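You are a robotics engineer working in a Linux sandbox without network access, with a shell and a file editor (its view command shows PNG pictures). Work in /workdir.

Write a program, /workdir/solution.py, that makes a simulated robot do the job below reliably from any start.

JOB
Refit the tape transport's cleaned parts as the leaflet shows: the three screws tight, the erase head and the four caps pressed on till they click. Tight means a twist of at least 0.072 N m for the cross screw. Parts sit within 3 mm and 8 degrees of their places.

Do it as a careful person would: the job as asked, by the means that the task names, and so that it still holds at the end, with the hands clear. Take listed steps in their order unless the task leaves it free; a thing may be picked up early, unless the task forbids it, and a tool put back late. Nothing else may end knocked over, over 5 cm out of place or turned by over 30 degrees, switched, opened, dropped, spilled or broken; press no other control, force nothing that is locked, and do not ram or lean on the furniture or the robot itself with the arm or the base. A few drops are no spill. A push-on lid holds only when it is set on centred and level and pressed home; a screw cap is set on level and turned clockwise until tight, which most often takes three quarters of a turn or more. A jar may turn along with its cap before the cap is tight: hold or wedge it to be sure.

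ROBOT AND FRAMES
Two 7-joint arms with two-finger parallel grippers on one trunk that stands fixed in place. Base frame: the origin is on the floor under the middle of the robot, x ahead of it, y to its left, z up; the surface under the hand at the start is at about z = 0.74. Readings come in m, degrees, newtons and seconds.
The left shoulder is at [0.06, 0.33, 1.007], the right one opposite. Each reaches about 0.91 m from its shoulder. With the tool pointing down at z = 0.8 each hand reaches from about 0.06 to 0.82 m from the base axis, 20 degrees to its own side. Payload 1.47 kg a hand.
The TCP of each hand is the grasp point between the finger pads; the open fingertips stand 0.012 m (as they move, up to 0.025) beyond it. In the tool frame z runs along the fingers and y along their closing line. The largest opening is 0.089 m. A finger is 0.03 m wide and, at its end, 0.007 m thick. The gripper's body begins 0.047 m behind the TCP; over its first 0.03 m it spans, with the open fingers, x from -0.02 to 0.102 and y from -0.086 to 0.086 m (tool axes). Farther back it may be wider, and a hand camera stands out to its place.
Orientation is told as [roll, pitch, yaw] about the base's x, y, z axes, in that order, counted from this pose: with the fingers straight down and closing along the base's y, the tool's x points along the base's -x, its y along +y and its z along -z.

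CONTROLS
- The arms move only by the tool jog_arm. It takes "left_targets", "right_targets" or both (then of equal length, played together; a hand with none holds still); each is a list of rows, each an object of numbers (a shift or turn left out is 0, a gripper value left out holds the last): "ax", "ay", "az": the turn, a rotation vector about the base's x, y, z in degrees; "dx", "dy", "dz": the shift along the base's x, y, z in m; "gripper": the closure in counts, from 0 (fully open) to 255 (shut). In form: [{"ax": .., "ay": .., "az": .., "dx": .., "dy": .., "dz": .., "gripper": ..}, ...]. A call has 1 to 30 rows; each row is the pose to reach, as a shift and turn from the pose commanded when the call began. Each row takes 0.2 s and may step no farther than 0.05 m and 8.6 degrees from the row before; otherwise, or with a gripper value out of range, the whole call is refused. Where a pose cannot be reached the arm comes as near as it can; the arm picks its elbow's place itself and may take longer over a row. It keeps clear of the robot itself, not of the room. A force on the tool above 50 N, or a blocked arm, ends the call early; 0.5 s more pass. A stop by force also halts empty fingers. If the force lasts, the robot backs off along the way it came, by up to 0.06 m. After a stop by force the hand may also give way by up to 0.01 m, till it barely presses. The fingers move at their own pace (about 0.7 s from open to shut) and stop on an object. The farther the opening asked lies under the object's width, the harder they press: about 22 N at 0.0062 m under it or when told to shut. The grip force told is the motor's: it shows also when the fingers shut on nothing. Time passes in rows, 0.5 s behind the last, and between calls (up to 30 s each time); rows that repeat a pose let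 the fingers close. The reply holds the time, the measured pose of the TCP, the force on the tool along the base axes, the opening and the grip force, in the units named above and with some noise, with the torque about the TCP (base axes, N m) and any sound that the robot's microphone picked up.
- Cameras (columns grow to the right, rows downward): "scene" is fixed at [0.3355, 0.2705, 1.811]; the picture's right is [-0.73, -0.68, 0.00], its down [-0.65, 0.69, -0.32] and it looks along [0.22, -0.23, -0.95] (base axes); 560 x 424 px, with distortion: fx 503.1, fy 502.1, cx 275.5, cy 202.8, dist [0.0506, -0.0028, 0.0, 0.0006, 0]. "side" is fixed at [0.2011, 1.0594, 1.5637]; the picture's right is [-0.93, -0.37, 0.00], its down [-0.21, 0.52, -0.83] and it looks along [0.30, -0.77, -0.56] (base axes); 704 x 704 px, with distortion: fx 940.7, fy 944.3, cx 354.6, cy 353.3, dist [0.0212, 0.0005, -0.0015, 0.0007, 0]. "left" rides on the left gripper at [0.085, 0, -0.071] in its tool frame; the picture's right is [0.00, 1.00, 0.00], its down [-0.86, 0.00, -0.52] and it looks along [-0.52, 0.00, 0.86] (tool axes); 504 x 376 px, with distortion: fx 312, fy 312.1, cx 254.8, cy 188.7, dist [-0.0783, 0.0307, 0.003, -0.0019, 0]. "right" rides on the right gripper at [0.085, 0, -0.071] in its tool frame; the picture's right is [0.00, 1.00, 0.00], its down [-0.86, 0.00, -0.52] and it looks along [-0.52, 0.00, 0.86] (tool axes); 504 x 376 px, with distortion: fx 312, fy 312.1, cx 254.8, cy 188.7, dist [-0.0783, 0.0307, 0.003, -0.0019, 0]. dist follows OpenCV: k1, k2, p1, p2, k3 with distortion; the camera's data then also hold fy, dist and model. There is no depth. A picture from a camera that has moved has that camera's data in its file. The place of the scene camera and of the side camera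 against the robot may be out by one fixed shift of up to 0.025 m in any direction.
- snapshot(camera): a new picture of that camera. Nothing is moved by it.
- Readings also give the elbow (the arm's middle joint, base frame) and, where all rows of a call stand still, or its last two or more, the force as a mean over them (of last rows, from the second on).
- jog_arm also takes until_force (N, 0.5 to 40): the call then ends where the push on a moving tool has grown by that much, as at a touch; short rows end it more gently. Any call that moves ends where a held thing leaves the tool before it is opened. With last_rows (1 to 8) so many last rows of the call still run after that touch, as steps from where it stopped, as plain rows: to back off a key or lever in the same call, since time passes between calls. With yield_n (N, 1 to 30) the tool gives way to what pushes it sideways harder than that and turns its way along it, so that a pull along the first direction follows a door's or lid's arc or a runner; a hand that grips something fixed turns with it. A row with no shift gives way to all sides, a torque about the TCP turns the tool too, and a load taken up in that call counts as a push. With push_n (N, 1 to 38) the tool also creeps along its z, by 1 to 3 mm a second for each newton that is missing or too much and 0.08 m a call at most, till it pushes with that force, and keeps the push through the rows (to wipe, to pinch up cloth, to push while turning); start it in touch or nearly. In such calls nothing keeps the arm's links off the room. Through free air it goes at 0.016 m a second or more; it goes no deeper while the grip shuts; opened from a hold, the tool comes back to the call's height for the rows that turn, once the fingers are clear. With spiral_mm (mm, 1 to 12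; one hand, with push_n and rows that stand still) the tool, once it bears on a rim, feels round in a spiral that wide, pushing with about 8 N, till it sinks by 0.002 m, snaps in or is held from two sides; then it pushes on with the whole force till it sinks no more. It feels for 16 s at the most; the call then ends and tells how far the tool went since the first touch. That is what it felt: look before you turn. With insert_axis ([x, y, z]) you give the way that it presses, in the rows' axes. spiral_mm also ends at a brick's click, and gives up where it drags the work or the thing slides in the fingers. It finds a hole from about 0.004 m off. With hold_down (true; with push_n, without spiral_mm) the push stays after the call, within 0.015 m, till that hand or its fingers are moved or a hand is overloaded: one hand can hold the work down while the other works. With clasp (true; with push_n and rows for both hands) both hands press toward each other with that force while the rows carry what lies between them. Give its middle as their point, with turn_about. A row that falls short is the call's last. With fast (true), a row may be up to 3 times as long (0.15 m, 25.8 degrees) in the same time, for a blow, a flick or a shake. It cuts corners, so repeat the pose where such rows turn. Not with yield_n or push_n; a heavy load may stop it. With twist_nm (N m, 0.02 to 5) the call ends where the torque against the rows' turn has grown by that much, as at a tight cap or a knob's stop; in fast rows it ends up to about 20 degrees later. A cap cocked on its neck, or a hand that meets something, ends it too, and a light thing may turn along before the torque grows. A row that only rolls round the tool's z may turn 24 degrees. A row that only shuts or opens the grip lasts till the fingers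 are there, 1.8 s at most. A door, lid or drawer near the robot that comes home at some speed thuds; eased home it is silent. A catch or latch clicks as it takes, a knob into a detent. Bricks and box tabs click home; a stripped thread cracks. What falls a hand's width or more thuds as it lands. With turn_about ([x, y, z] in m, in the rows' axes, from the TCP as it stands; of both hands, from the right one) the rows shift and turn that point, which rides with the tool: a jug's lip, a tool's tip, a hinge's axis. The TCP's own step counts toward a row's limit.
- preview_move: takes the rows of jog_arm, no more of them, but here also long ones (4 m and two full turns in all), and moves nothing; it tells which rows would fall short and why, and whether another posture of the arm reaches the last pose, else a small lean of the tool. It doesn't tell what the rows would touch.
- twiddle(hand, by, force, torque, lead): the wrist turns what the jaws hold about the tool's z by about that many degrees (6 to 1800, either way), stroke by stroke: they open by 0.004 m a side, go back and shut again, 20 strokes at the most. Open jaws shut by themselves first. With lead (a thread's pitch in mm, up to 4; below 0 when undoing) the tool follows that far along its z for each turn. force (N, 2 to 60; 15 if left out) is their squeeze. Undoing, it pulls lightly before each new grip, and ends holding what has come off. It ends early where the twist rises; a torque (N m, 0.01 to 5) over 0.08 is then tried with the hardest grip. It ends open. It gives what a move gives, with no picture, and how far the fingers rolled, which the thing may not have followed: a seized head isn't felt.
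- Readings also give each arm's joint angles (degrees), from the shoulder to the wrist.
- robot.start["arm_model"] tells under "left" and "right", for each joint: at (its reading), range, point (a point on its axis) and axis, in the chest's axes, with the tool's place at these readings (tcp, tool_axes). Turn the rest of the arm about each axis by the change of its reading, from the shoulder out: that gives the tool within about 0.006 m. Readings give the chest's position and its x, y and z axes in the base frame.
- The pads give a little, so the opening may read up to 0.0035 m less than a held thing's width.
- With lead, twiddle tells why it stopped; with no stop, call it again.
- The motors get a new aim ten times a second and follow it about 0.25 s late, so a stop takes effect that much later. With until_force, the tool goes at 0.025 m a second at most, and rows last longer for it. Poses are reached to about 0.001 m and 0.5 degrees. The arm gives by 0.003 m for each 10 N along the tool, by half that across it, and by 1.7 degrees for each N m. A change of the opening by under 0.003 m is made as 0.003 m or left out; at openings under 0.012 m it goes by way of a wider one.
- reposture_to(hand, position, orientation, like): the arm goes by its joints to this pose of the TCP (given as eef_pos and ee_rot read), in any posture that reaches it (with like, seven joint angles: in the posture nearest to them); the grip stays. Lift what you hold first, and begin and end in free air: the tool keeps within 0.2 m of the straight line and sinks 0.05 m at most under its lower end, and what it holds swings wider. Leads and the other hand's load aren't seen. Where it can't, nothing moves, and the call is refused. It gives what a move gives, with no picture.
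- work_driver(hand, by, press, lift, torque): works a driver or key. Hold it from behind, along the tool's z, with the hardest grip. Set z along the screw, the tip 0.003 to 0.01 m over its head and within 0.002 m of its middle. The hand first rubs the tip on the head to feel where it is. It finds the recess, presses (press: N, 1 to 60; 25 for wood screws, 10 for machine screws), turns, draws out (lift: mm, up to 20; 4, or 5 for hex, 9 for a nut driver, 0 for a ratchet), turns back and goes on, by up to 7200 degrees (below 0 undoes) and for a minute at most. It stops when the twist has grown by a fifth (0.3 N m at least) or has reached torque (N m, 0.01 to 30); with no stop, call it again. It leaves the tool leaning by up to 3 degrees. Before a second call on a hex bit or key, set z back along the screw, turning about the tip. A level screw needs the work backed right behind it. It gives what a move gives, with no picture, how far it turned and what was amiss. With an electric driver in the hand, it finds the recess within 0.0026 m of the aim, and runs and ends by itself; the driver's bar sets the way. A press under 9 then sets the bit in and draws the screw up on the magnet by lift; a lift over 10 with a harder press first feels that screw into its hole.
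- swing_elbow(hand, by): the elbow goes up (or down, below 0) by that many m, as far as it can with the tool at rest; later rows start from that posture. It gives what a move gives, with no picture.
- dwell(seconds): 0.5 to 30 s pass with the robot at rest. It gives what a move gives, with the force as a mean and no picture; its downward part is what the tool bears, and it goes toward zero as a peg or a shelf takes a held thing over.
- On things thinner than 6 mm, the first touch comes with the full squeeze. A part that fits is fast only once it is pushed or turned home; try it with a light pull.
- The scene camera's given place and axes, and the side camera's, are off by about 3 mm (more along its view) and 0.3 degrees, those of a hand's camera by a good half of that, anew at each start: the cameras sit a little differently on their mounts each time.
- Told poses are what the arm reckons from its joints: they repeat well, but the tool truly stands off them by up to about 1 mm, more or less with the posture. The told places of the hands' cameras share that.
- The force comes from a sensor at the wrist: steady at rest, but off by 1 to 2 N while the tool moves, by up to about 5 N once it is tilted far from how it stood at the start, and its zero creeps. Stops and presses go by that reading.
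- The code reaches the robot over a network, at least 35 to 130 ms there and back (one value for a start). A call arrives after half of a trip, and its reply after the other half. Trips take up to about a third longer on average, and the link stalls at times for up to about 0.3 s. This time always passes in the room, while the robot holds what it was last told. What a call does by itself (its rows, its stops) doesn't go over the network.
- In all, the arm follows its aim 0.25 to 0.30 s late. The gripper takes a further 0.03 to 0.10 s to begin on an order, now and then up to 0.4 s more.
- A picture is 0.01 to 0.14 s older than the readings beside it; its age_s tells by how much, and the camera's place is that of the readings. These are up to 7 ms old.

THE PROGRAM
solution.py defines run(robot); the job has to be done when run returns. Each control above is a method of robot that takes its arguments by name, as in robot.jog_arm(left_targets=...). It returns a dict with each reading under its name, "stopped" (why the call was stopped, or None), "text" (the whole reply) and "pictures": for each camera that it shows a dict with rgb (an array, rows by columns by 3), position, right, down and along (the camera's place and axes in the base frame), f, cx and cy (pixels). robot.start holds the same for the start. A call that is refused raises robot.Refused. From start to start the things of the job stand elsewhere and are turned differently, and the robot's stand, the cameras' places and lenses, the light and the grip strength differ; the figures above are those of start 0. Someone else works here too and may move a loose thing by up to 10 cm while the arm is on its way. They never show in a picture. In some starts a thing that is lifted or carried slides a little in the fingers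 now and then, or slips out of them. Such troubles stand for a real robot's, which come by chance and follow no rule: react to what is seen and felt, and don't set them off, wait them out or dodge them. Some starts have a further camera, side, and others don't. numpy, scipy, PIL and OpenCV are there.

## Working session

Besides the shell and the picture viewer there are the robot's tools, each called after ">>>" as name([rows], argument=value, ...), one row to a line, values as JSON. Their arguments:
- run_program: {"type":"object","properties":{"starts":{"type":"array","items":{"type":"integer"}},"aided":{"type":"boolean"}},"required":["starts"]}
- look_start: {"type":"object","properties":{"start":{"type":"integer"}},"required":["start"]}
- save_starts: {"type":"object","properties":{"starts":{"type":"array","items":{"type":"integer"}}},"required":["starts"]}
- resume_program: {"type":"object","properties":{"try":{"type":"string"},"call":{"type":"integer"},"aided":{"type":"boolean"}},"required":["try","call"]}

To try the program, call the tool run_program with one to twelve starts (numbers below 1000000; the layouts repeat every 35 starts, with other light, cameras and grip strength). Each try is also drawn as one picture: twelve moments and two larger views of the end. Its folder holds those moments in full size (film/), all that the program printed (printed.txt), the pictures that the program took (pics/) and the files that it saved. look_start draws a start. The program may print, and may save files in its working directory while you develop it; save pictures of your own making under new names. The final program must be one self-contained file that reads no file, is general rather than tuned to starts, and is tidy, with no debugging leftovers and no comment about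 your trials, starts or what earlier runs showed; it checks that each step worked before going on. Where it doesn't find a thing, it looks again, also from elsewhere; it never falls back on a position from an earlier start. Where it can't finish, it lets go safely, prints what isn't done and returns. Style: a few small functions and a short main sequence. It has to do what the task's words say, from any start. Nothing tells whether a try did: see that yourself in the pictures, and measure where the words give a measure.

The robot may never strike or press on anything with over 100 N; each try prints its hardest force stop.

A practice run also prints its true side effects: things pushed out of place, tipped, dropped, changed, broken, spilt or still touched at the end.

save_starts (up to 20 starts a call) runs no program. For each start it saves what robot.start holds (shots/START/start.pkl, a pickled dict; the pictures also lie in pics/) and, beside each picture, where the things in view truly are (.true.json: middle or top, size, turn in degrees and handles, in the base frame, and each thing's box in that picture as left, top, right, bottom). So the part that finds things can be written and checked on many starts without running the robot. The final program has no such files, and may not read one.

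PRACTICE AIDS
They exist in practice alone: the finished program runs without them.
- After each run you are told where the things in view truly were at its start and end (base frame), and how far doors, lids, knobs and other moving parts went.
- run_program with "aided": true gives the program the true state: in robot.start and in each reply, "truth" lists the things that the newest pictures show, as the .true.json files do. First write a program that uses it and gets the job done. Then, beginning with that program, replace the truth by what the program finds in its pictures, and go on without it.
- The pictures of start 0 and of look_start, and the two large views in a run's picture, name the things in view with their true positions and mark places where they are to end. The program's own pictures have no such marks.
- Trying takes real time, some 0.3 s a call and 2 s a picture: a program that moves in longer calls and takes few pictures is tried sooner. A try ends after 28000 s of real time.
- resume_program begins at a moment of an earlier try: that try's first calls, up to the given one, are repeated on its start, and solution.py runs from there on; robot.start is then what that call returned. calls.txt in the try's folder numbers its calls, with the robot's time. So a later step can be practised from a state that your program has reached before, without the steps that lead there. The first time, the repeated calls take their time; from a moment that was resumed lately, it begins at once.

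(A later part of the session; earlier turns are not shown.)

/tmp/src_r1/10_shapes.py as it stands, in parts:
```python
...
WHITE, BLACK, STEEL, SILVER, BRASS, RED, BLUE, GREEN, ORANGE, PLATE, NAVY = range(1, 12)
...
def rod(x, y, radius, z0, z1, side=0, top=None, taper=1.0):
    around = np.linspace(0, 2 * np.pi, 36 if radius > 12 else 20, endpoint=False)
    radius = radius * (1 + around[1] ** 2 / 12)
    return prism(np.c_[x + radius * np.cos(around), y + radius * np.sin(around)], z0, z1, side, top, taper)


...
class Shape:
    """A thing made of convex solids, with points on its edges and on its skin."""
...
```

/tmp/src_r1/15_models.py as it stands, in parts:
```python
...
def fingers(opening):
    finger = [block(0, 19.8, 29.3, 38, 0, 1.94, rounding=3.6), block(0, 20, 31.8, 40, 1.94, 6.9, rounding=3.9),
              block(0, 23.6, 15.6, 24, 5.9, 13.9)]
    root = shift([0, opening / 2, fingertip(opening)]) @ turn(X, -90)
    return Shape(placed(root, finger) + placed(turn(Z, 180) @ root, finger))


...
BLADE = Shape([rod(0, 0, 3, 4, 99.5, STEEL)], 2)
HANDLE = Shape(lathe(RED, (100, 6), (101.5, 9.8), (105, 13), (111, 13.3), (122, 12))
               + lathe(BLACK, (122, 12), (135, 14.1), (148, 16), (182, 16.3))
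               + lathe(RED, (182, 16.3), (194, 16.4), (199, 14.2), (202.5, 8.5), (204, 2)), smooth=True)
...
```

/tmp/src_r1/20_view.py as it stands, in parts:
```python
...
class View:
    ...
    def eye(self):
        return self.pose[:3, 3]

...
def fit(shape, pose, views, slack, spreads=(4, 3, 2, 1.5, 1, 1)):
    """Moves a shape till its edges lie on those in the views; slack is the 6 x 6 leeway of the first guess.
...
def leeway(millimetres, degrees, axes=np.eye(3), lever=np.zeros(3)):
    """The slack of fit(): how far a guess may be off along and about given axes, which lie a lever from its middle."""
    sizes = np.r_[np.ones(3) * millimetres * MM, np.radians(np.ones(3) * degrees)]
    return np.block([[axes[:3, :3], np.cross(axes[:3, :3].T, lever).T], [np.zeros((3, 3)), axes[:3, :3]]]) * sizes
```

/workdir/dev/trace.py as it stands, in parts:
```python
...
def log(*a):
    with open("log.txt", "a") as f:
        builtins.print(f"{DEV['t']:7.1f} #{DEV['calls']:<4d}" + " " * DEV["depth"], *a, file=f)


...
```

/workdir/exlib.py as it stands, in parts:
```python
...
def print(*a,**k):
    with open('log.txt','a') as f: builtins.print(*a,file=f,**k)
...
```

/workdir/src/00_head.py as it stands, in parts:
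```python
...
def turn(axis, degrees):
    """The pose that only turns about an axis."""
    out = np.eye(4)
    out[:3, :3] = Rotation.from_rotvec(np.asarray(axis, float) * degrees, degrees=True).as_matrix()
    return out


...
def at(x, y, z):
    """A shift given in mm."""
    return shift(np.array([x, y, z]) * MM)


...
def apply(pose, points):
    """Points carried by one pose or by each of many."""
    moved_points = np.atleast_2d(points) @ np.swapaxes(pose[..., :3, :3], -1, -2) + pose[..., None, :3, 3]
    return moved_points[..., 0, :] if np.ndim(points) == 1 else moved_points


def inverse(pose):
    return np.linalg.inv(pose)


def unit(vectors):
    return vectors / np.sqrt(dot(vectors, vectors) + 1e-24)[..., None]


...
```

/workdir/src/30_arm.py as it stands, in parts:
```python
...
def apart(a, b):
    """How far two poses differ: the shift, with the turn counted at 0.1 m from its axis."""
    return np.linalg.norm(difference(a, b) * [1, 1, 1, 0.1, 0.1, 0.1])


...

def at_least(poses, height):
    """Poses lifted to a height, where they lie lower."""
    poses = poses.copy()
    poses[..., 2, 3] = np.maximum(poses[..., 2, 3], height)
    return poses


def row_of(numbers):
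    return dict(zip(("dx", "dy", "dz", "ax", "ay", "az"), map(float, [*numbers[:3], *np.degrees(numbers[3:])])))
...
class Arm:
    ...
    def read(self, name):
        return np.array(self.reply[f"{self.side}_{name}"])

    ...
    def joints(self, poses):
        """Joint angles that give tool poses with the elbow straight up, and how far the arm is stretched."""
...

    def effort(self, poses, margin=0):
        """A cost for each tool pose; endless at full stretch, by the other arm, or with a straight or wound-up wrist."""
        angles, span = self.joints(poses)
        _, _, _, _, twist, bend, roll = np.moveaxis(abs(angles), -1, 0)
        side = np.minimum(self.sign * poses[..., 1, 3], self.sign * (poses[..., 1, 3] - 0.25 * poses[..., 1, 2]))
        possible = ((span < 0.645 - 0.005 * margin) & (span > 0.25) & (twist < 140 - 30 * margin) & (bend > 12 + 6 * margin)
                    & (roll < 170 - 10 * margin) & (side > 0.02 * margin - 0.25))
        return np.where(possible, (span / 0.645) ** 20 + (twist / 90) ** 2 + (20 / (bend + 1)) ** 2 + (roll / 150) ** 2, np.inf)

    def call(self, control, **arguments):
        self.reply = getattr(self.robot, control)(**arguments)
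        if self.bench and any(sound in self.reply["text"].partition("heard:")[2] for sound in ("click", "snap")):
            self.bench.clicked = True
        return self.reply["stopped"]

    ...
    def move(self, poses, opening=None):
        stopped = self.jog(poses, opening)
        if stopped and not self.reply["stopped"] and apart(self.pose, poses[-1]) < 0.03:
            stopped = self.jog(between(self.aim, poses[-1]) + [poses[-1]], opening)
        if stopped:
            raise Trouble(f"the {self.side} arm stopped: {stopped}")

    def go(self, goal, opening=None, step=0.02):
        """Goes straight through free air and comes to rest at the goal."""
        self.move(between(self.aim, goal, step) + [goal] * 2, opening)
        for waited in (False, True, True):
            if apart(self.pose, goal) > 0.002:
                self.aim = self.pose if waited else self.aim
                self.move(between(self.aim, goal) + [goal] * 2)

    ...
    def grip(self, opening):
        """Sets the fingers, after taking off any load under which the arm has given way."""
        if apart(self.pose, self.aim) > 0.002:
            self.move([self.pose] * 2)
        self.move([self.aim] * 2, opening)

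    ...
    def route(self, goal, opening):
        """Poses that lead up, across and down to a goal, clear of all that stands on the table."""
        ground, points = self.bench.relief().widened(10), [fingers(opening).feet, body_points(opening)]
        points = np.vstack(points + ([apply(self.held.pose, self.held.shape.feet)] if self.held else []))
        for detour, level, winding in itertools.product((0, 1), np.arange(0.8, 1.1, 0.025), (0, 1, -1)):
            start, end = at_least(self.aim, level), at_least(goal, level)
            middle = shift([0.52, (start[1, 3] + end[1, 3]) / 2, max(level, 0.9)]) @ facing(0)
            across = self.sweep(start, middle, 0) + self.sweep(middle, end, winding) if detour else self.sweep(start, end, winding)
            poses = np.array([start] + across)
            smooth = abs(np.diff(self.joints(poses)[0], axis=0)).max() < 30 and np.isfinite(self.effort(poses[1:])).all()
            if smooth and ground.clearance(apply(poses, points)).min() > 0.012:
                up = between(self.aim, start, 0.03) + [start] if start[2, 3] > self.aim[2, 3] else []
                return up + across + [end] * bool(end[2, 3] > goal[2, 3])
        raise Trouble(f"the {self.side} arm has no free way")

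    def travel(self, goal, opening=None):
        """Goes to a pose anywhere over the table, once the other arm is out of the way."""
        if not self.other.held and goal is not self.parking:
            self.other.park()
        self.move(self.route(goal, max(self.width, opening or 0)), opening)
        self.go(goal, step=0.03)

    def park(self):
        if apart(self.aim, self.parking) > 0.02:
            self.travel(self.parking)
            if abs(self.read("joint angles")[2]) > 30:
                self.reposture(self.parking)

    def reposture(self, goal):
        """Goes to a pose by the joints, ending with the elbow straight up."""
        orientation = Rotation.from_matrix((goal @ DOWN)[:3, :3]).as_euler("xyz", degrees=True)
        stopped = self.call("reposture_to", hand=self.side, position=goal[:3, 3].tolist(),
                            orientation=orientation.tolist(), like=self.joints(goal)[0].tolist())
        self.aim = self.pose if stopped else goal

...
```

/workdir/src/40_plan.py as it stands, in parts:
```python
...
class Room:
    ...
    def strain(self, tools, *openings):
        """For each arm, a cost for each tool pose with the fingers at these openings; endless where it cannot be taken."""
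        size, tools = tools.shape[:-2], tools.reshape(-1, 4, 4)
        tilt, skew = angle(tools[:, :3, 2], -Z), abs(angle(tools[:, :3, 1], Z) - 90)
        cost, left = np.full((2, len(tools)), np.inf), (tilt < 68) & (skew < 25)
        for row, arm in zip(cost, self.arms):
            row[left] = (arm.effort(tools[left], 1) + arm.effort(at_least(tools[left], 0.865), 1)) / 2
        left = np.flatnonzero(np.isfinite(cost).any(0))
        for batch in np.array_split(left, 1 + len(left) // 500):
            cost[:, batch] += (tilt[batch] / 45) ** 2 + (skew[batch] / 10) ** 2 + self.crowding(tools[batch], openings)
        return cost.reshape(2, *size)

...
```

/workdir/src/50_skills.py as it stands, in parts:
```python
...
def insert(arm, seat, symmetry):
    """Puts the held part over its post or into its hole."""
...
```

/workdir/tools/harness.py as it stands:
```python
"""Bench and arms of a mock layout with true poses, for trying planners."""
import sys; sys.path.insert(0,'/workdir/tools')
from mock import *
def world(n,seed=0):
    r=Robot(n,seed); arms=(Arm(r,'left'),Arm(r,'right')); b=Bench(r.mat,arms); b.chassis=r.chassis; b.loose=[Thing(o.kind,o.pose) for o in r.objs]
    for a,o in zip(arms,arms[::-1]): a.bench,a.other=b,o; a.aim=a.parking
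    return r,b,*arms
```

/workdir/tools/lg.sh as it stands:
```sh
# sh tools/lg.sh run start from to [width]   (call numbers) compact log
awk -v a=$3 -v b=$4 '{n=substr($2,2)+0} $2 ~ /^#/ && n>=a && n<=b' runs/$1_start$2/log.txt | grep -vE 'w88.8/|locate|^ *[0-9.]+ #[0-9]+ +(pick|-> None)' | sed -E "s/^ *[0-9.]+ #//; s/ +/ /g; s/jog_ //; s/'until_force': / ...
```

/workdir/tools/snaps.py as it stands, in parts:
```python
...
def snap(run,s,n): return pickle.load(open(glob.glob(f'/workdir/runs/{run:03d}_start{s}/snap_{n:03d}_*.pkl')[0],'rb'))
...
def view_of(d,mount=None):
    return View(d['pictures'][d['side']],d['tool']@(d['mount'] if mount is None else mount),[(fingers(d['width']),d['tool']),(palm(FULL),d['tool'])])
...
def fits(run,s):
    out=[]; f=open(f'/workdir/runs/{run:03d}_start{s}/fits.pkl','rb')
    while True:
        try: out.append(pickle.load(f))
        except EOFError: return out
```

```bash
cd /workdir && for s in 31 5 1; do echo "== $s"; grep -E " refit |-> \((L|R),|!!|FAILED" runs/028_start$s/log.txt | sed -E 's/^ *[0-9.]+ //; s/ +/ /g; s/, /,/g; s/\.0([],])/\1/g; s/-0([],])/0\1/g; s/<[a-z -]+ \[/</; s/\] \[\]>/>/' | awk '/refit/{if(n>1)print buf; buf=$0; n=0; next}{buf=buf"\n   "substr($0,1,170); n++} END{if(n>1)print buf}' ; done 2>&1 | grep -v TimeUp | head -50; cat tools/replan.py tools/plans.py; sh tools/lg.sh 028 0 341 347
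```

```text
== 31

   #46 -> (R,[-75,-35,0]) 
   #52 -> (R,[596.9,-75.3,774.5,-180,0,75.1],<30,0,20,90,0,-90>,0.0176,0.0266,[504.3,8.3,746.8,90,0,-60]) cpu 10
   #69 -> (R,[579.9,-133.6,775.7,180,7.5,43.4],<-1.6,0,6.1,0,7.5,0>,0.016,0.025,[490,-60,740.1,0,0,0]) cpu 7
#224 refit . idler wheel
   #233 -> (L,[630.9,390.3,768.9,180,24.1,91.1],<0.9,0,27.5,180,-7.5,180>,0.032,0.041,[490,60,740,0,0,0]) 
   #250 -> (R,[492.1,61,767.3,180,7.5,36.6],<0.9,0,27.5,180,-7.5,180>,0.032,0.041,idler wheel) 
#368 refit . supply reel
   #374 -> (L,[639.2,254.3,782.9,-180,0,-2.9],<0,0,35,180,0,180>,0.0191,0.0281,supply reel) 
   #393 -> (R,[591.1,-35,819.3,179.9,0,27.2],<0,0,35,180,0,180>,0.0191,0.0281,supply reel) 
== 5
#131 refit . left drum screw
   #143 -> (R,[747.4,-328.6,773.2,180,0,51],<-5.5,0,23.2,180,82.5,180>,0.0084,0.0174,[605.2,-191.7,750,0,82.5,-60]) 
   #160 -> (R,[615.4,-206,775.1,180,0,-57],<-17.5,0,25.1,180,82.5,180>,0.0084,0.0174,[605.2,-191.7,750,0,82.5,-60]) 
   #177 -> (R,[613.7,-205.3,775.1,180,0,-56.9],<-17.5,0,25.1,180,82.5,180>,0.0084,0.0174,[605.2,-191.7,750,0,82.5,-60]) 
   #194 -> (R,[621.7,-219.4,771.3,-180,-67.5,118.6],<-7.4,0,38,180,-15,180>,0.0084,0.0174,left drum screw) 
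   #202 !! Trouble the right arm stopped: stopped in row 10 (right hand): the held thing left the tool; the commanded pose is now the measured one 
   #247 -> (R,[583.1,-216.9,773.2,180,0,27],<5.5,0,23.2,180,-82.5,180>,0.0084,0.0174,[605.2,-201.7,750,0,82.5,-60]) 
   #266 -> (R,[620.7,-229.9,771.3,180,-67.5,115.4],<-7.4,0,38,180,-15,180>,0.0084,0.0174,left drum screw) 
   #271 !! Trouble the fingers met something beside the screw 
   #272 !! Trouble the right arm stopped: stopped in row 5 (right hand): the arm was blocked; the commanded pose is now the measured one 
   #272 STEP FAILED Trouble('the right arm stopped: stopped in row 5 (right hand): the arm was blocked; the commanded pose is now the measured one')
#272 refit . right drum screw
   #273 !! Trouble the right arm stopped: stopped in row 2 (right hand): the arm was blocked; the commanded pose is now the measured one 
   #278 !! Trouble the right arm stopped: stopped in row 2 (right hand): the arm was blocked (forearm on something outside); the commanded pose is now the measured one 
   #278 STEP FAILED Trouble('the right arm stopped: stopped in row 2 (right hand): the arm was blocked (forearm on something outside); the commanded pose is now the measured
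#278 refit . erase head
   #284 -> (R,[777,-146.5,772.2,180,-60,71.4],<-4.4,0,43.3,150,0,-90>,0.0176,0.0266,erase head) 
== 1
#81 refit . audio head
   #87 -> (R,[819.3,-517.9,786.3,-172,24,154.7],<12.8,0,39.6,180,-37.5,180>,0.0155,0.0245,[490,0,740,0,0,120]) 
   #105 -> (R,[491.3,-2.4,778.8,-180,0,30.1],<0,-3,39,180,0,-90>,0.017,0.026,audio head) 
   #132 -> (R,[658.6,-78.7,824.6,180,0,4.9],<0,-3,39,180,0,-90>,0.017,0.026,audio head) 
#156 refit . audio head's screw
   #162 -> (R,[662,-516.3,775.1,180,0,-24.1],<-17.5,0,25.1,180,82.5,180>,0.0084,0.0174,[485.2,-8.3,742.1,0,82.5,60]) 
   #179 -> (L,[498.5,15.8,766.6,-180,-52.5,-116.8],<-3.1,0,36.2,180,-30,180>,0.0084,0.0174,audio head's screw) 
   #188 !! Trouble the fingers did not find the screw 
   #197 -> (R,[645.9,-453.4,773.1,-180,-60,-86.5],<-5.2,0,37.2,180,-22.5,180>,0.0084,0.0174,audio head's screw) 
#222 refit . left drum screw
   #230 -> (R,[714.7,-339.8,775.1,-180,0,-33.1],<17.5,0,25.1,180,-82.5,180>,0.0084,0.0174,[484.8,-58.3,742.1,0,82.5,120]) 
   #247 -> (R,[470.2,-33,765.2,180,-60,-57.5],<-5.2,0,37.2,180,-22.5,180>,0.0084,0.0174,left drum screw) 
#345 refit . erase head
   #351 -> (R,[806.4,-404.9,778.6,-180,-22.5,-65.2],<-23,0,16.4,-67.5,0,-90>,0.0176,0.0266,[560,-216.5,754.7,90,0,180]) cpu 8
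   #368 -> (R,[559.7,-182,776.9,-180,-52.5,-89.7],<3.4,0,41,142.5,0,-90>,0.0176,0.0266,[490,0,739,0,0,0]) cpu 8
"""python tools/replan.py run starts : plans for every loose part as the last picture's bench has them (or view N with start:N)"""
import sys,time; sys.path.insert(0,'/workdir/tools')
from harness import *
import snaps
run=int(sys.argv[1]); words=sys.argv[3].split(',')
for a in sys.argv[2].split(','):
    s,n=(list(map(int,a.split(':')))+[None])[:2]; d=snaps.snap(run,s,n or snaps.nsnaps(run,s)-1)['bench']; r,b,L,R=world(s); K={k.name:k for k in LOOSE_KINDS}; SE={x.name:x for x in [DRUM_SEAT,AUDIO_SEAT,*SCREW_SEATS,*LATER_SEATS]}
    b=Bench(d['mat'],b.arms); L.bench=R.bench=b; b.chassis=d['chassis']; b.loose=[Thing(K[k],p) for k,p in d['loose']]; b.fitted={SE[k]:Thing(SE[k].kind,p) for k,p in d['fitted']}
    for part in [p for p in b.loose if any(w in p.kind.name for w in words) and p.kind.holds]:
        seat=next((x for x in SE.values() if x.kind is part.kind and x not in b.fitted and (not x.base or x.base in b.fitted)),None); t0=time.time()
        if not seat: continue
        try: m=plan(b,part,[seat],0); out=f'{m.arm.side[0]} tilt{angle(m.tool[:3,2],-Z):.0f} w{m.width*1e3:.1f}/{m.opening*1e3:.1f} -> '+(m.stop.name if isinstance(m.stop,Seat) else str(pp(m.stop)))
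        except Trouble as e: out='FAIL'
        print(s,part.kind.name,pp(part.pose),'lean'*part.kind.leaning(part.pose),out,f'{time.time()-t0:.1f}s',flush=True)
import sys; sys.path.insert(0,'/workdir/tools')
from harness import *
pick_=sys.argv[2].split(',') if len(sys.argv)>2 else ['']
for n in (map(int,sys.argv[1].split(',')) if ':' not in sys.argv[1] else range(*map(int,sys.argv[1].split(':')))):
    r,b,L,R=world(n); t0=time.time(); w,way=choose_worker(b); out=[]
    for part in list(itertools.compress(b.loose, crowded_parts(b, way[None])[0])):
        try: m=plan(b,part,Room(b, part).resting_places(part.kind, part.middle, taken=[(CHASSIS, shift(k * way) @ b.chassis) for k in (0.5, 1)]),0); part.pose=m.stop; out.append('aside '+part.kind.name)
        except Trouble as e: out.append(f'aside FAIL {e}')
    b.chassis=shift(way)@b.chassis
    for seat in [DRUM_SEAT,AUDIO_SEAT,*SCREW_SEATS,*LATER_SEATS]:
        part=next(t for t in b.loose if t.kind is seat.kind); s=''
        try:
          if any(k in seat.name for k in pick_):
            for k in range(5):
                goals=[seat]; kind=seat.kind; flip=(part.pose @ kind.turns)[:, 2, 2].max() < -0.9
                if flip: goals=Room(b, part).resting_places(kind, part.middle, [turn(Y, slant) @ turn(Z, yaw) for slant in (97.5, 112.5) for yaw in (0, 90)[:1 + (kind.fold < 3)]])
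                arm,tool,held,width,opening,stop,sym=plan(b,part,goals,0); arm.other.aim=arm.other.parking
                arm.route(raised(tool,36),opening); arm.aim=raised(tool,36); arm.held=held; b.loose.remove(part); S=isinstance(stop,Seat)
                end=(b.home(stop) if S else stop)@sym@inverse(held.pose); goal=raised(end,seat.entry+9 if S else 14)
                s+=f' {arm.side[0]}{angle(tool[:3,2],-Z):.0f}>{angle(end[:3,2],-Z):.0f}'+'s'*(S and stop is not seat)+'f'*bool(flip)+'n'*bool(opening-width<.008)+'e'*bool(abs(held.pose[1,2])>.9)
                if stop is not seat:
                    P=kind.levelled(end@held.pose)
                    if abs(P[2,2])<.5 and kind is not CROSS_SCREW: P=laid(kind.shape,turn(Y,90)@turn(Z,90*(abs(P[2,1])>.5)),np.array([[*apply(P,kind.shape.middle)[:2],swing(X,P[:3,2]*[1,1,0],Z),0,0]]),b.bare)[0]
                    part=Thing(kind,P)
                try: arm.route(goal,width)
                finally: b.loose.append(part); arm.held=None
                arm.aim=goal
                if stop is seat: break
            else: s+=' FAIL loop'
        except Trouble as e:
            s+=f' FAIL({e})'; room=Room(b,part); s+=f" start {room.holding(seat.kind,part.pose,OPEN_BY).min((1,2)).round(1)} end {room.holding(seat.kind,raised(b.home(seat),seat.drop),RELEASE_BY).min((1,2)).round(1)}"
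        b.loose.remove(part); b.fitted[seat]=Thing(seat.kind,seat.pose)
        if s and (len(pick_[0]) or 'FAIL' in s or len(s)>9 or max(map(int,s[2:].rstrip('sfne').split('>')))>30): out.append(seat.name.replace(' ','')[:7]+s)
    print(n,w.side[0],(way[:2]*1e3).round(),f'{time.time()-t0:.0f}s','; '.join(out),flush=True)
341 -> <thrust washer [609.9,239.4,747.9,0,0,0.4] [0.54,2.89,1]> 
341 plan . <thrust washer [609.9,239.4,747.9,0,0,0.4] [0.54,2.89,1]> (take-up washer) 0.5
341 -> (L,[609.9,239.4,773.2,-180,0,-14.6],<thrust washer [0,0,25.4,180,0,180] []>,0.022,0.031,take-up washer) 
342 . L 2 {} [610.1,239.3,808.4] F[0.7,0.1,0.3] w31.3/0.0 
344 . L 10 {uf5} [609.9,239.5,777.5] F[0.2,0,0.4] w31.3/0.2 
345 . L 6 {uf3} [610,239.7,772.5] F[0.3,0.2,0.7] w31.3/0.1 FORCE
346 . L 2 {} [610.3,239.2,774] F[0.3,0.2,3.3] w0.0/15.9 
347 . L 2 {} [609.8,239.2,772.6] F[0.3,-0.1,0.7] w30.8/0.2 
347 !! Trouble the fingers did not find the thrust washer 
347 recover .
```

```bash
cd /workdir && cat > /tmp/w.py <<'E'
import re,glob,collections
D=collections.defaultdict(list)
for f in glob.glob('runs/02[68]_start*/log.txt'):
    cur=None
    for l in open(f):
        m=re.search(r' pick <([a-z -]+) \[.*> ([0-9.]+) ([0-9.]+)',l)
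        if m: cur=(m[1],float(m[2])*1e3); continue
        m=re.search(r'jog_ 2 \{\}.* w([0-9.]+)/([0-9.]+)',l)
        if m and cur and float(m[2])>10: D[cur].append(float(m[1])); cur=None
for k in sorted(D): print(k,sorted(D[k]))
E
python /tmp/w.py; grep -h "height" runs/028_start*/log.txt | wc -l; python - <<'E'
import re,glob,collections
D=collections.defaultdict(list);P=collections.defaultdict(list)
for f in glob.glob('/workdir/runs/028_start*/log.txt'):
    for l in open(f):
        m=re.search(r' misfit \. ([a-z\' -]+) ',l)
        if m: cur=m[1]
        m=re.search(r'height (\S+) aside (\S+)',l)
        if m: D[cur].append((round(float(m[1]),1),round(float(m[2]),1)))
for k in sorted(D): print(k,D[k])
E
```

```text
('audio head', 15.5) [15.9, 15.9, 16.0, 16.1, 16.1, 16.1, 16.1, 16.1, 16.1]
('audio head', 17.0) [16.8, 16.8, 16.8, 16.8, 16.8, 17.1, 17.3]
('erase head', 13.6) [14.0, 14.0]
('erase head', 17.6) [17.9, 17.9, 17.9, 18.0, 18.0, 18.0, 18.0, 18.0, 18.0, 18.0, 18.0, 18.0, 18.0, 18.0, 18.1, 18.1, 18.1, 18.1, 18.1, 18.1, 18.1, 18.1, 18.5]
('guide roller', 16.0) [14.3, 14.4, 14.7, 14.8, 14.8, 14.8, 14.8, 14.8, 15.1, 15.2, 15.2, 15.2, 15.5, 15.5, 15.5, 15.5, 15.5, 15.6, 15.6, 15.6, 15.6, 16.0, 16.0, 16.0, 16.1, 16.1]
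('head drum', 57.5) [57.5, 57.5, 57.5, 57.5, 57.5, 57.5, 57.5, 57.6, 57.6, 57.6, 57.6, 58.0, 58.0, 58.0, 58.0, 58.0, 58.0]
('idler wheel', 32.0) [31.2, 31.3, 31.6, 31.9]
('pinch roller', 20.9) [20.4, 20.7, 20.9]
('retaining cap', 13.700000000000001) [11.3, 13.7, 13.9, 13.9, 13.9, 13.9, 13.9, 13.9]
('screw', 8.4) [0.0, 0.0, 8.7, 8.7, 8.7, 8.7, 8.7, 8.7, 8.7, 8.7, 8.7, 8.7, 8.7, 8.7, 8.7, 8.7, 8.7, 8.7, 8.7, 8.7, 8.7, 8.7, 8.7, 8.8, 8.8, 8.8, 8.8, 8.8, 8.8, 8.8, 8.8, 8.8, 8.8, 8.8, 8.8, 8.8, 8.8, 8.8, 8.8, 8.8, 8.8, 8.8, 8.8, 8.8, 8.8, 8.8, 8.8, 8.8, 8.8, 8.8, 8.8, 8.8, 8.8, 8.8, 8.8, 8.8, 8.8, 8.8, 8.9, 8.9, 8.9, 8.9, 8.9, 9.1, 9.1, 9.1, 9.1, 9.2, 9.2, 9.2, 9.2, 9.2, 9.2, 9.2, 15.7, 16.0]
('screwdriver', 31.5) [30.8, 30.8, 33.1, 33.6, 33.6, 33.7, 33.7, 33.7, 33.7]
('supply reel', 19.099999999999998) [17.6, 18.4, 18.7, 18.7, 18.7, 18.8, 18.9, 18.9]
('take-up reel', 19.099999999999998) [18.4, 18.5, 18.8, 18.8]
('thrust washer', 22.0) [0.0, 21.6, 21.6, 21.8, 22.0, 22.0, 22.0, 22.0, 22.0, 22.1, 22.1, 22.1, 22.1]
64
audio head [(-0.0, 0.8), (0.2, 0.5), (0.3, 0.5)]
audio head's screw [(-0.2, 0.5), (-0.4, 0.1)]
head drum [(-0.4, 0.4), (-0.0, 0.1), (-0.2, 0.4), (-0.1, 0.8), (0.1, 0.4), (-0.3, 0.5)]
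idler wheel [(1.6, 0.2), (1.4, 0.3)]
left drum screw [(-0.1, 0.1), (0.0, 0.1), (0.0, 0.3), (-0.1, 0.2)]
left guide [(2.1, 0.6), (2.3, 0.3), (2.1, 0.1), (1.6, 0.5), (1.2, 0.4), (1.4, 0.3), (1.6, 0.3), (1.1, 0.3)]
middle guide [(1.2, 0.5), (1.5, 0.3), (1.8, 0.5), (1.7, 0.3), (1.4, 0.4), (1.8, 0.4), (1.7, 0.5)]
pinch roller [(1.2, 0.4), (1.4, 0.4), (1.5, 0.3)]
right drum screw [(0.2, 0.2)]
right guide [(2.0, 0.5), (1.0, 0.4), (1.6, 0.3), (2.2, 0.4), (1.8, 0.5), (1.4, 0.3), (2.0, 0.5), (1.6, 0.1)]
supply reel [(2.0, 0.5), (1.6, 0.4), (1.9, 0.1), (1.6, 0.4), (1.8, 0.3), (1.6, 0.1), (1.6, 0.4)]
supply washer [(1.1, 0.2), (1.0, 0.4), (1.2, 0.4), (1.5, 0.3), (1.4, 0.4), (1.2, 0.3)]
take-up reel [(1.6, 0.5), (1.5, 0.2)]
take-up washer [(1.6, 0.2), (1.1, 0.6), (1.2, 0.3), (1.9, 0.5), (1.1, 0.5)]
```

```bash
cd /workdir && python - <<'E'
import re,glob,collections
P=collections.defaultdict(list)
for f in sorted(glob.glob('/workdir/runs/028_start*/log.txt')):
    for l in open(f):
        m=re.search(r' feel_in [LR] \[[^]]*\] ([a-z\' -]+)',l)
        if m: cur=m[1].strip(); P[cur].append([f.split('start')[1].split('/')[0]+':'])
        m=re.search(r'(probe|spiral) \[(.*)\]',l)
        if m and not 'jog' in l: P[cur][-1].append(('s' if m[1]=='spiral' else '')+'%.1f'%(float(m[2].split()[2])*1e3))
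for k in sorted(P): print(k,' | '.join(' '.join(x) for x in P[k]))
E
sh tools/lg.sh 028 5 284 310 200 | tail -32
```

```text
audio head 1: 11.8 s0.3 | 1: 11.2 s0.1 | 5: 0.4
audio head's screw 1: 11.9 s3.1 | 5: 2.5
erase head 0: 6.8 | 26: | 3: 10.2 10.2 7.1 6.4 | 31: 7.8 4.8 | 5: 10.5 10.0 7.3 10.9 10.3 11.2 11.4 11.4 11.5 7.2 7.3 7.2 | 6: 8.7 s4.8 | 7: 4.4
head drum 0: 0.1 | 1: 15.1 s0.2 | 12: 1.7 | 19: 15.1 s-1.4 | 2: 0.0 | 5: 1.4
idler cap 31: 0.7
idler wheel 15: 21.7 s2.0 | 26: 1.9 | 31: 1.5
left drum screw 1: 3.2 | 12: 3.8 | 19: 10.9 s1.0 | 2: 14.9 4.7
left guide 0: 2.0 | 15: 7.3 | 15: 26.0 s2.1 | 2: 1.4 | 3: 1.9 | 6: 26.2 s1.9 | 7: 1.6 | 7: 1.8
middle guide 0: 1.4 | 15: 26.4 s2.2 | 2: 24.5 1.9 | 3: 2.0 | 3: 2.5 | 6: 26.8 s16.1 | 7: 1.3
pinch cap 26: 9.6 9.5 9.6 9.7 9.7 9.3 9.4 9.7 9.4 9.6 9.7 9.4 9.8 9.5 | 26: 1.9 | 31: 1.5
pinch roller 15: 29.7 s2.2 | 26: 1.7 | 31: 28.4 1.3
right drum screw 1: 3.3
right guide 0: 1.8 | 15: 3.1 | 3: 2.1 | 3: 1.8 | 6: 25.5 s1.6 | 6: 2.0 | 7: 24.3 25.4 1.6 | 7: 1.7
supply reel 0: 1.8 | 15: 30.7 s2.7 | 3: 2.6 | 31: 2.2 | 31: 1.6 | 6: 31.7 s1.8 | 7: 1.8 | 7: 1.9
supply washer 0: 3.1 | 15: 33.7 s3.1 | 3: 3.1 | 31: 3.2 | 6: 32.5 s3.3 | 7: 4.1
take-up reel 0: 0.4 | 15: 31.9 s2.1 | 3: 2.3 | 7: 2.1
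take-up washer 15: 32.0 s2.6 | 3: 4.0 | 6: 31.8 s2.3 | 6: 33.4 s0.2 | 7: 3.3
285 . R 10 {} [777.9,-148.5,808.3] F[-0.5,0,-0.7] w26.7/0.0 hardest press of base,trunk or arm so far: 43 N | stops so far: 3
286 . R 3 {} [777.8,-148.3,808.1] F[-0.6,0.1,-0.7] w26.7/0.0 hardest press of base,trunk or arm so far: 43 N | stops so far: 3
287 . R 10 {uf5} [777.7,-148.1,776.2] F[-0.7,0.2,-0.6] w26.7/0.1 hardest press of base,trunk or arm so far: 43 N | stops so far: 3
288 . R 6 {uf3} [778.2,-148.5,772.7] F[-0.8,0.1,1.7] w26.7/0.2 hardest press of base,trunk or arm so far: 43 N | stops so far: 3
289 . R 2 {} [779.3,-150.4,772.3] F[-0.6,0.1,-0.7] w26.7/0.1 hardest press of base,trunk or arm so far: 43 N | stops so far: 3
290 . R 2 {} [779.3,-150.3,772.4] F[-0.5,0.1,-0.6] w18.0/27.6 hardest press of base,trunk or arm so far: 43 N | stops so far: 3
291 . R 4 {} [779.3,-150.1,808.4] F[-0.6,0,-1.2] w18.0/27.8 hardest press of base,trunk or arm so far: 43 N | stops so far: 3
291 insert R erase head [0,0,0,0,0,180]
292 . R 29 {} [727.1,-108.9,850] F[-0.7,0.2,-0.8] w18.0/28.1 hardest press of base,trunk or arm so far: 43 N | stops so far: 3
293 . R 3 {} [727.1,-109.1,835] F[-0.5,-0.1,-1] w18.0/28.2 hardest press of base,trunk or arm so far: 43 N | stops so far: 3
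294 fit erase head v[57] moved [0,0.2,-0.3,1.1,0.1,0] agree 0.45 n159
294 fit CHASSIS v[57] moved [0.3,-0.4,-0.2,0,0,-0.2] agree 0.43 n714
294 feel_in R [726,-107.8,816.8,-179.8,28.9,-90.3] erase head
295 . R 3 {} [727.6,-109.8,829.4] F[-0.6,-0.1,-0.8] w18.0/27.8 hardest press of base,trunk or arm so far: 43 N | stops so far: 3
296 . R 3 {} [727.3,-109.6,829.1] F[-0.8,0,-1] w18.0/27.5 hardest press of base,trunk or arm so far: 43 N | stops so far: 3
297 . R 3 {} [726.4,-108.4,829.4] F[-0.6,0,-1.2] w18.0/28.1 hardest press of base,trunk or arm so far: 43 N | stops so far: 3
298 . R 3 {} [726.2,-108.4,829.2] F[-0.6,0,-1] w18.0/27.5 hardest press of base,trunk or arm so far: 43 N | stops so far: 3
299 . R 3 {} [726.2,-108.4,829.3] F[-0.6,0.1,-0.9] w18.0/28.0 hardest press of base,trunk or arm so far: 43 N | stops so far: 3
300 . R 3 {} [726.1,-108.3,829.3] F[-0.8,0,-0.9] w18.0/27.7 hardest press of base,trunk or arm so far: 43 N | stops so far: 3
301 . R 3 {} [726.3,-108.2,829.5] F[-0.8,0,-1] w18.0/27.4 hardest press of base,trunk or arm so far: 43 N | stops so far: 3
302 . R 14 {uf9} [726.9,-108.2,827.1] F[-0.6,0.2,-0.4] w18.0/28.3 hardest press of base,trunk or arm so far: 43 N | stops so far: 3 | FORCE
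302 probe [ 0.0005 -0.0001 0.0105]
303 . R 3 {} [726.7,-107.1,829.1] F[-0.7,0.1,-1.1] w18.0/28.1 hardest press of base,trunk or arm so far: 43 N | stops so far: 3
304 . R 3 {} [726.4,-107,829.1] F[-0.7,-0.1,-1] w18.0/27.6 hardest press of base,trunk or arm so far: 43 N | stops so far: 3
305 . R 3 {} [726.5,-107,829.1] F[-0.5,0,-1] w18.0/27.6 hardest press of base,trunk or arm so far: 43 N | stops so far: 3
306 . R 3 {} [726.5,-106.9,829.3] F[-0.7,0,-1] w18.0/28.5 hardest press of base,trunk or arm so far: 43 N | stops so far: 3
307 . R 3 {} [725.8,-107.5,829.8] F[-0.5,0,-1] w18.0/28.6 hardest press of base,trunk or arm so far: 43 N | stops so far: 3
308 . R 14 {uf9} [726.2,-108.3,826.7] F[-0.7,0.1,-0.1] w18.0/27.9 hardest press of base,trunk or arm so far: 43 N | stops so far: 3 | FORCE
308 probe [ 0.0002 -0.0002 0.01 ]
309 . R 3 {} [725.6,-107.3,829.9] F[-0.6,0.1,-0.9] w18.0/27.5 hardest press of base,trunk or arm so far: 43 N | stops so far: 3
310 . R 14 {uf9} [726.3,-107.7,824.1] F[0.6,0.4,-2.1] w18.0/28.2 hardest press of base,trunk or arm so far: 43 N | stops so far: 3 | FORCE
310 probe [0. 0.0002 0.0073]
```

```bash
cd /workdir && cat tools/harness.py; cp -r src src_r2; python - <<'E'
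import re
def sub(path, old, new, count=1):
    s=open(path).read()
    assert s.count(old)>=1, (path, old)
    open(path,'w').write(s.replace(old,new,count))
A='/workdir/src/30_arm.py'
sub(A,'''def at_least(poses, height):
    """Poses lifted to a height, where they lie lower."""
    poses = poses.copy()
    poses[..., 2, 3] = np.maximum(poses[..., 2, 3], height)
    return poses


''','')
sub(A,'''    def effort(self, poses, margin=0):
        """A cost for each tool pose; endless at full stretch, by the other arm, or with a straight or wound-up wrist."""
        angles, span = self.joints(poses)
        _, _, _, _, twist, bend, roll = np.moveaxis(abs(angles), -1, 0)
        side = np.minimum(self.sign * poses[..., 1, 3], self.sign * (poses[..., 1, 3] - 0.25 * poses[..., 1, 2]))
        possible = ((span < 0.645 - 0.005 * margin) & (span > 0.25) & (twist < 140 - 30 * margin) & (bend > 12 + 6 * margin)
                    & (roll < 170 - 10 * margin) & (side > 0.02 * margin - 0.25))
        return np.where(possible, (span / 0.645) ** 20 + (twist / 90) ** 2 + (20 / (bend + 1)) ** 2 + (roll / 150) ** 2, np.inf)
''','''    def effort(self, poses, margin=0.4):
        """A cost for each tool pose; endless at full stretch, by the other arm, or with a straight or wound-up wrist."""
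        angles, span = self.joints(poses)
        _, _, _, _, twist, bend, roll = np.moveaxis(abs(angles), -1, 0)
        side = np.minimum(self.sign * poses[..., 1, 3], self.sign * (poses[..., 1, 3] - 0.25 * poses[..., 1, 2]))
        room = np.min([(0.645 - span) / 0.005, (span - 0.25) / 0.005, (140 - twist) / 30, (bend - 12) / 6,
                       (170 - roll) / 10, (side + 0.25) / 0.02], axis=0)
        return np.where(room > margin, 4 / (abs(room) + 0.1) - 0.8 + (twist / 120) ** 2 + (roll / 170) ** 2, np.inf)

    def above(self, poses, height):
        """Poses lifted to a height where they lie lower, and drawn in a little where the arm would not reach so far."""
        poses, rise = poses.copy(), np.maximum(height - poses[..., 2, 3], 0)
        poses[..., 2, 3] += rise
        excess = np.clip(self.joints(poses)[1] - 0.638, 0, rise / 6)
        poses[..., :3, 3] -= excess[..., None] * unit((poses[..., :3, 3] - self.shoulder) * [1, 1, 0])
        return poses
''')
sub(A,'''        if apart(self.pose, self.aim) > 0.002:
            self.move([self.pose] * 2)''','''        if apart(self.pose, self.aim) > 0.002 and np.linalg.norm(self.read("contact_force")) > 2.5:
            self.move([self.pose] * 2)''')
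sub(A,'start, end = at_least(self.aim, level), at_least(goal, level)','start, end = self.above(self.aim, level), self.above(goal, level)')
sub(A,'np.isfinite(self.effort(poses[1:])).all()','np.isfinite(self.effort(poses[1:], 0)).all()')
sub(A,'''        self.move(self.route(goal, max(self.width, opening or 0)), opening)
        self.go(goal, step=0.03)

    def park(self):
        if apart(self.aim, self.parking) > 0.02:
            self.travel(self.parking)
            if abs(self.read("joint angles")[2]) > 30:
                self.reposture(self.parking)
''','''        poses = self.route(goal, max(self.width, opening or 0))
        for stretch in np.array_split(poses, 1 + len(poses) // 10):
            self.move(list(stretch), opening)
            self.raise_elbow()
        self.go(goal, step=0.03)

    def raise_elbow(self):
        """Brings the elbow back up once it has wandered aside, the sooner on the side of the wall."""
        lean = self.read("joint angles")[2]
        if abs(lean) > 45 or (lean > 15 and self.side == "right"):
            self.call("swing_elbow", hand=self.side, by=0.2)

    def park(self):
        if apart(self.aim, self.parking) > 0.02:
            self.travel(self.parking)
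''')
P='/workdir/src/40_plan.py'
sub(P,'(arm.effort(tools[left], 1) + arm.effort(at_least(tools[left], 0.865), 1)) / 2','(arm.effort(tools[left]) + arm.effort(arm.above(tools[left], 0.875))) / 2')
E
grep -n "at_least\|effort(" src/*.py tools/*.py
```

```text
"""Bench and arms of a mock layout with true poses, for trying planners."""
import sys; sys.path.insert(0,'/workdir/tools')
from mock import *
def world(n,seed=0):
    r=Robot(n,seed); arms=(Arm(r,'left'),Arm(r,'right')); b=Bench(r.mat,arms); b.chassis=r.chassis; b.loose=[Thing(o.kind,o.pose) for o in r.objs]
    for a,o in zip(arms,arms[::-1]): a.bench,a.other=b,o; a.aim=a.parking
    return r,b,*arms
src/30_arm.py:84:    def effort(self, poses, margin=0.4):
src/30_arm.py:178:            smooth = abs(np.diff(self.joints(poses)[0], axis=0)).max() < 30 and np.isfinite(self.effort(poses[1:], 0)).all()
src/40_plan.py:33:            row[left] = (arm.effort(tools[left]) + arm.effort(arm.above(tools[left], 0.875))) / 2
src/50_skills.py:26:                while not np.isfinite(arm.effort(pose, 1)):
src/50_skills.py:233:            arm.go(at_least(arm.aim, 0.87), step=0.012)
src/60_driver.py:78:        if np.isfinite(arm.effort(raised(tool, 16), 1)):
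src/60_driver.py:222:        cost = Room(bench).strain(tools, 0.07) + [arm.effort(at_least(shift(way) @ tools, 0.865), 1) for arm in bench.arms]
```

```bash
cd /workdir && cat > /tmp/tip2.py <<'E'
import sys,time; sys.path.insert(0,'/workdir/tools')
from snaps import *
import cv2
def sight(held,mount,width,views,lengthwise,BLADE):
    views=[copy.copy(v) for v in views]
    for v in views: v.pose,v.screens=mount,[(fingers(width),np.eye(4)),(HANDLE,held@at(0,0,2))]
    sideways=np.cross(held[:3,2],Y)
    slack=leeway((0.5,0.5,lengthwise),0,held)+leeway(0,(1,2,1),lever=apply(held,BLADE.middle))
    guesses=[turn(sideways,skew)@turn(Y,pitch)@held for skew in (0,-1.5,1.5,-3,3) for pitch in (0,-1,1,-2,2,-3,3,-4,4)]
    R=[fit(BLADE,g,views,slack,(3,2,1.5,1,1)) for g in guesses]
    R.sort(key=lambda r:-r[1].sum()); return R
for gap in (2,5):
  B=Shape([rod(0, 0, 3, 4, 99.5, STEEL)], gap)
  for run,st in ((28,12),(28,19),(26,0),(26,12),(26,2),(26,19),(26,1),(26,3)):
    try: F=[f for f in fits(run,st) if f[0]=='BLADE']
    except Exception as e: continue
    for f in F:
        s=snap(run,st,f[1][0]); v=view_of(s); t0=time.time()
        held=s['held'][1]; R=sight(held,s['mount'],s['width'],[v],0.1 if held[2,3]>.15 else 2,B)
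        second=next((r for r in R if np.linalg.norm((r[0]-R[0][0])[:3,3])>.0012),R[-1])
        print(gap,run,st,f[1],'old',((inverse(s['tool'])@f[3])[:3,3]*1e3).round(1),'new',(R[0][0][:3,3]*1e3).round(1),'%.1f/%d'%(R[0][1].sum(),len(R[0][1])),'2nd',(second[0][:3,3]*1e3).round(1),'%.1f'%second[1].sum(),'%.1fs'%(time.time()-t0))
E
python /tmp/tip2.py
```

```text
2 28 12 [28] old [124.7   0.4  17.4] new [124.5   0.3  19.1] 45.6/68 2nd [124.2   0.4  20.6] 45.3 0.2s
2 28 12 [29] old [ -0.3  -2.2 180.9] new [ -0.3  -2.3 180.8] 66.7/88 2nd [  3.   -2.4 180.8] 61.6 0.2s
2 28 12 [30] old [  0.7   0.2 181.1] new [  8.   -0.1 180.5] 45.1/96 2nd [  2.    0.3 180.9] 42.1 0.2s
2 28 12 [31] old [124.8  -2.3  12.5] new [123.1  -3.3  22.7] 48.2/70 2nd [123.4  -3.3  21.2] 46.1 0.2s
2 28 19 [30] old [124.9  -0.5  14.9] new [124.8   5.2  16.1] 40.3/68 2nd [124.3   5.3  19. ] 40.1 0.2s
2 28 19 [31] old [ -8.2  -2.7 181.1] new [ -8.2  -2.8 181.3] 59.9/78 2nd [  2.3  -2.8 181.2] 44.6 0.2s
2 26 0 [172] old [168.9   0.8  15.9] new [168.5   1.1  20.1] 14.1/26 2nd [168.3   1.1  21.9] 13.9 0.2s
2 26 0 [173] old [124.4   0.1  14.3] new [124.5   0.1  13.5] 41.8/74 2nd [124.2   0.1  15.2] 41.4 0.2s
5 28 12 [28] old [124.7   0.4  17.4] new [124.2   0.3  20.4] 22.0/34 2nd [123.9   0.3  21.9] 21.8 0.2s
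5 28 12 [29] old [ -0.3  -2.2 180.9] new [ -0.3  -2.3 180.8] 31.2/41 2nd [  3.1  -2.5 180.7] 26.0 0.2s
5 28 12 [30] old [  0.7   0.2 181.1] new [  8.   -0.1 180.7] 22.3/44 2nd [  4.8   0.3 180.8] 19.2 0.2s
5 28 12 [31] old [124.8  -2.3  12.5] new [123.3  -3.3  21.9] 21.5/34 2nd [123.3  -3.4  23.3] 21.1 0.2s
5 28 19 [30] old [124.9  -0.5  14.9] new [123.8   5.5  21.4] 19.2/34 2nd [124.1   5.4  19.7] 18.8 0.2s
5 28 19 [31] old [ -8.2  -2.7 181.1] new [ -8.2  -2.8 181.2] 28.6/37 2nd [  2.4  -2.9 181.3] 20.3 0.2s
5 26 0 [172] old [168.9   0.8  15.9] new [168.5   1.1  19.7] 8.2/16 2nd [168.3   1.1  22.1] 8.2 0.2s
5 26 0 [173] old [124.4   0.1  14.3] new [124.3   0.   14.5] 20.5/36 2nd [124.5   0.   13.2] 20.4 0.2s
```

```bash
cd /workdir && ls runs | tr '\n' ' ' | cut -c1-900; echo; for r in 018 019 020 021; do echo "== $r"; ls runs/${r}_start0 | tr '\n' ' ' | cut -c1-200; echo; cat runs/${r}_start0/printed.txt | cut -c1-260 | tail -12; grep -h -i "work" runs/${r}_start0/log.txt 2>/dev/null | cut -c1-300| head; grep -n work_driver runs/${r}_start0/calls.txt | cut -c1-250; done
```

```text
003_start0 004_start0 005_start0 005_start1 005_start2 005_start3 006_start13 006_start16 006_start19 006_start20 006_start5 006_start6 006_start7 006_start8 007_start0 008_start0 009_start0 010_start0 011_start0 012_start0 013_start0 014_start0 015_start0 016_start0 017_start0 018_start0 019_start0 020_start0 021_start0 022_start0 023_start0 024_start0 025_start1 025_start12 025_start16 025_start2 025_start20 025_start3 025_start4 025_start5 025_start6 025_start7 025_start8 025_start9 026_start0 026_start1 026_start12 026_start13 026_start15 026_start20 026_start3 026_start4 026_start5 026_start6 026_start7 026_start9 027_start26 028_start0 028_start1 028_start12 028_start15 028_start19 028_start2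 028_start26 028_start3 028_start31 028_start5 028_start6 028_start7 

== 018
calls.txt film film.png log.txt pics printed.txt rel.pkl snap_000_drv.pkl snap_001_drv.pkl snap_002_pre.pkl snap_003_at.pkl snap_004_drv.pkl snap_005_drv.pkl solution.py 

== 019
calls.txt film film.png log.txt pics printed.txt snap_000_over.pkl solution.py 

  File "<frozen runpy>", line 88, in _run_code
  File "solution.py", line 484, in run
    L.reply=robot.work_driver(hand='left',by=2500,press=10,lift=4,torque=.13); print(L.reply['text']); L.aim=L.pose; snap(L,'done')
            ~~~~~~~~~~~~~~~~~^^^^^^^^^^^^^^^^^^^^^^^^^^^^^^^^^^^^^^^^^^^^^^^^
           ~~~~~~~~~~~~^^
Refused: the controller broke the call off; the robot may have moved
== 020
calls.txt film film.png log.txt pics printed.txt snap_000_done.pkl snap_001_done.pkl snap_002_done.pkl snap_003_done.pkl snap_004_done.pkl snap_005_up.pkl solution.py 

work 58s l 307.1 err [0. 0. 0.] pos [640.8  -8.  993.4] F [ 0.5 -0.3  0.4] T [-0.07 -0.02  0.  ] w 29.2 21.9 turned: 448.0
work 33s l 339.7 err [0. 0. 0.] pos [641.6  -7.7 991.8] F [ 0.4 -0.3 -0.2] T [-0.04  0.    0.01] w 29.2 22.0 turned: 449.0
work 29s l 369.1 err [0. 0. 0.] pos [641.8  -8.3 989.8] F [ 0.3 -0.3  0.1] T [-0.06 -0.05  0.01] w 29.2 22.1 turned: 447.0
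work 3s l 371.8 err [0. 0. 0.] pos [641.8  -9.3 988.4] F [-0.1  0.3  1.3] T [-0.12 -0.01 -0.02] w 29.2 22.0 turned: 7.0 | stopped: the twist has grown
work 8s l 379.8 err [0. 0. 0.] pos [641.9  -8.  988.5] F [0.1 0.1 0.4] T [-0.01  0.01  0.  ] w 29.2 21.6 turned: 0.0 | stopped: the twist has grown
137:137 307.1 s work_driver
139:139 339.7 s work_driver
141:141 369.1 s work_driver
143:143 371.8 s work_driver
145:145 379.8 s work_driver
== 021
calls.txt film film.png log.txt pics printed.txt snap_000_over.pkl snap_001_done.pkl snap_002_over.pkl snap_003_done.pkl snap_004_over.pkl snap_005_done.pkl snap_006_over.pkl snap_007_done.pkl snap_00

work 58s l 306.8 err [0. 0. 0.] pos [627.6   1.  991.1] F [-0.1 -0.2  0.3] T [0.   0.02 0.  ] w 29.2 22.1 
work 37s l 350.4 err [0. 0. 0.] pos [613.7   8.2 990.2] F [ 0.9 -0.8  1.1] T [-0.17 -0.18 -0.01] w 29.2 22.1 turned: 358.0
work 58s l 415.1 err [0. 0. 0.] pos [605.6   5.  989.4] F [ 0.2 -0.1 -0.5] T [ 0.    0.05 -0.01] w 29.2 21.8 
work 55s l 478.9 err [0. 0. 0.] pos [605.2   8.6 985.6] F [ 0.2 -0.1  0.2] T [0.   0.02 0.  ] w 29.2 22.6 
work 48s l 526.8 err [0. 0. 0.] pos [605.8   6.3 988.7] F [ 0.1 -0.1 -0.5] T [ 0.01  0.05 -0.01] w 29.2 21.6 turned: 221.0
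work 25s l 552.2 err [0. 0. 0.] pos [617.   -5.  985.9] F [ 0.2 -0.1 -0.4] T [ 0.01  0.06 -0.02] w 29.2 22.1 turned: 358.0
work 19s l 570.9 err [0. 0. 0.] pos [619.9  -4.7 985.8] F [ 0.3  0.  -0.4] T [-0.02  0.08 -0.02] w 29.2 21.6 turned: 359.0
work 53s l 630.2 err [0. 0. 0.] pos [607.7   3.2 989.6] F [ 0.2  0.1 -0.5] T [-0.03  0.06 -0.02] w 29.7 21.1 turned: 31.0
work 10s l 640.4 err [0. 0. 0.] pos [615.7  -4.9 984.9] F [-0.1  0.   0.6] T [ 0.04 -0.08  0.02] w 29.7 21.6 turned: 55.0 | stopped: the bit has left its recess
work 37s l 677.1 err [0. 0. 0.] pos [615.   -8.6 986.1] F [ 0.1 -0.2 -0.5] T [ 0.01  0.04 -0.01] w 29.2 22.5 turned: 119.0
144:144 350.4 s work_driver
158:158 526.8 s work_driver
160:160 552.2 s work_driver
162:162 570.9 s work_driver
168:168 630.2 s work_driver
170:170 640.4 s work_driver
172:172 677.1 s work_driver
174:174 686.9 s work_driver
176:176 747.0 s work_driver
```

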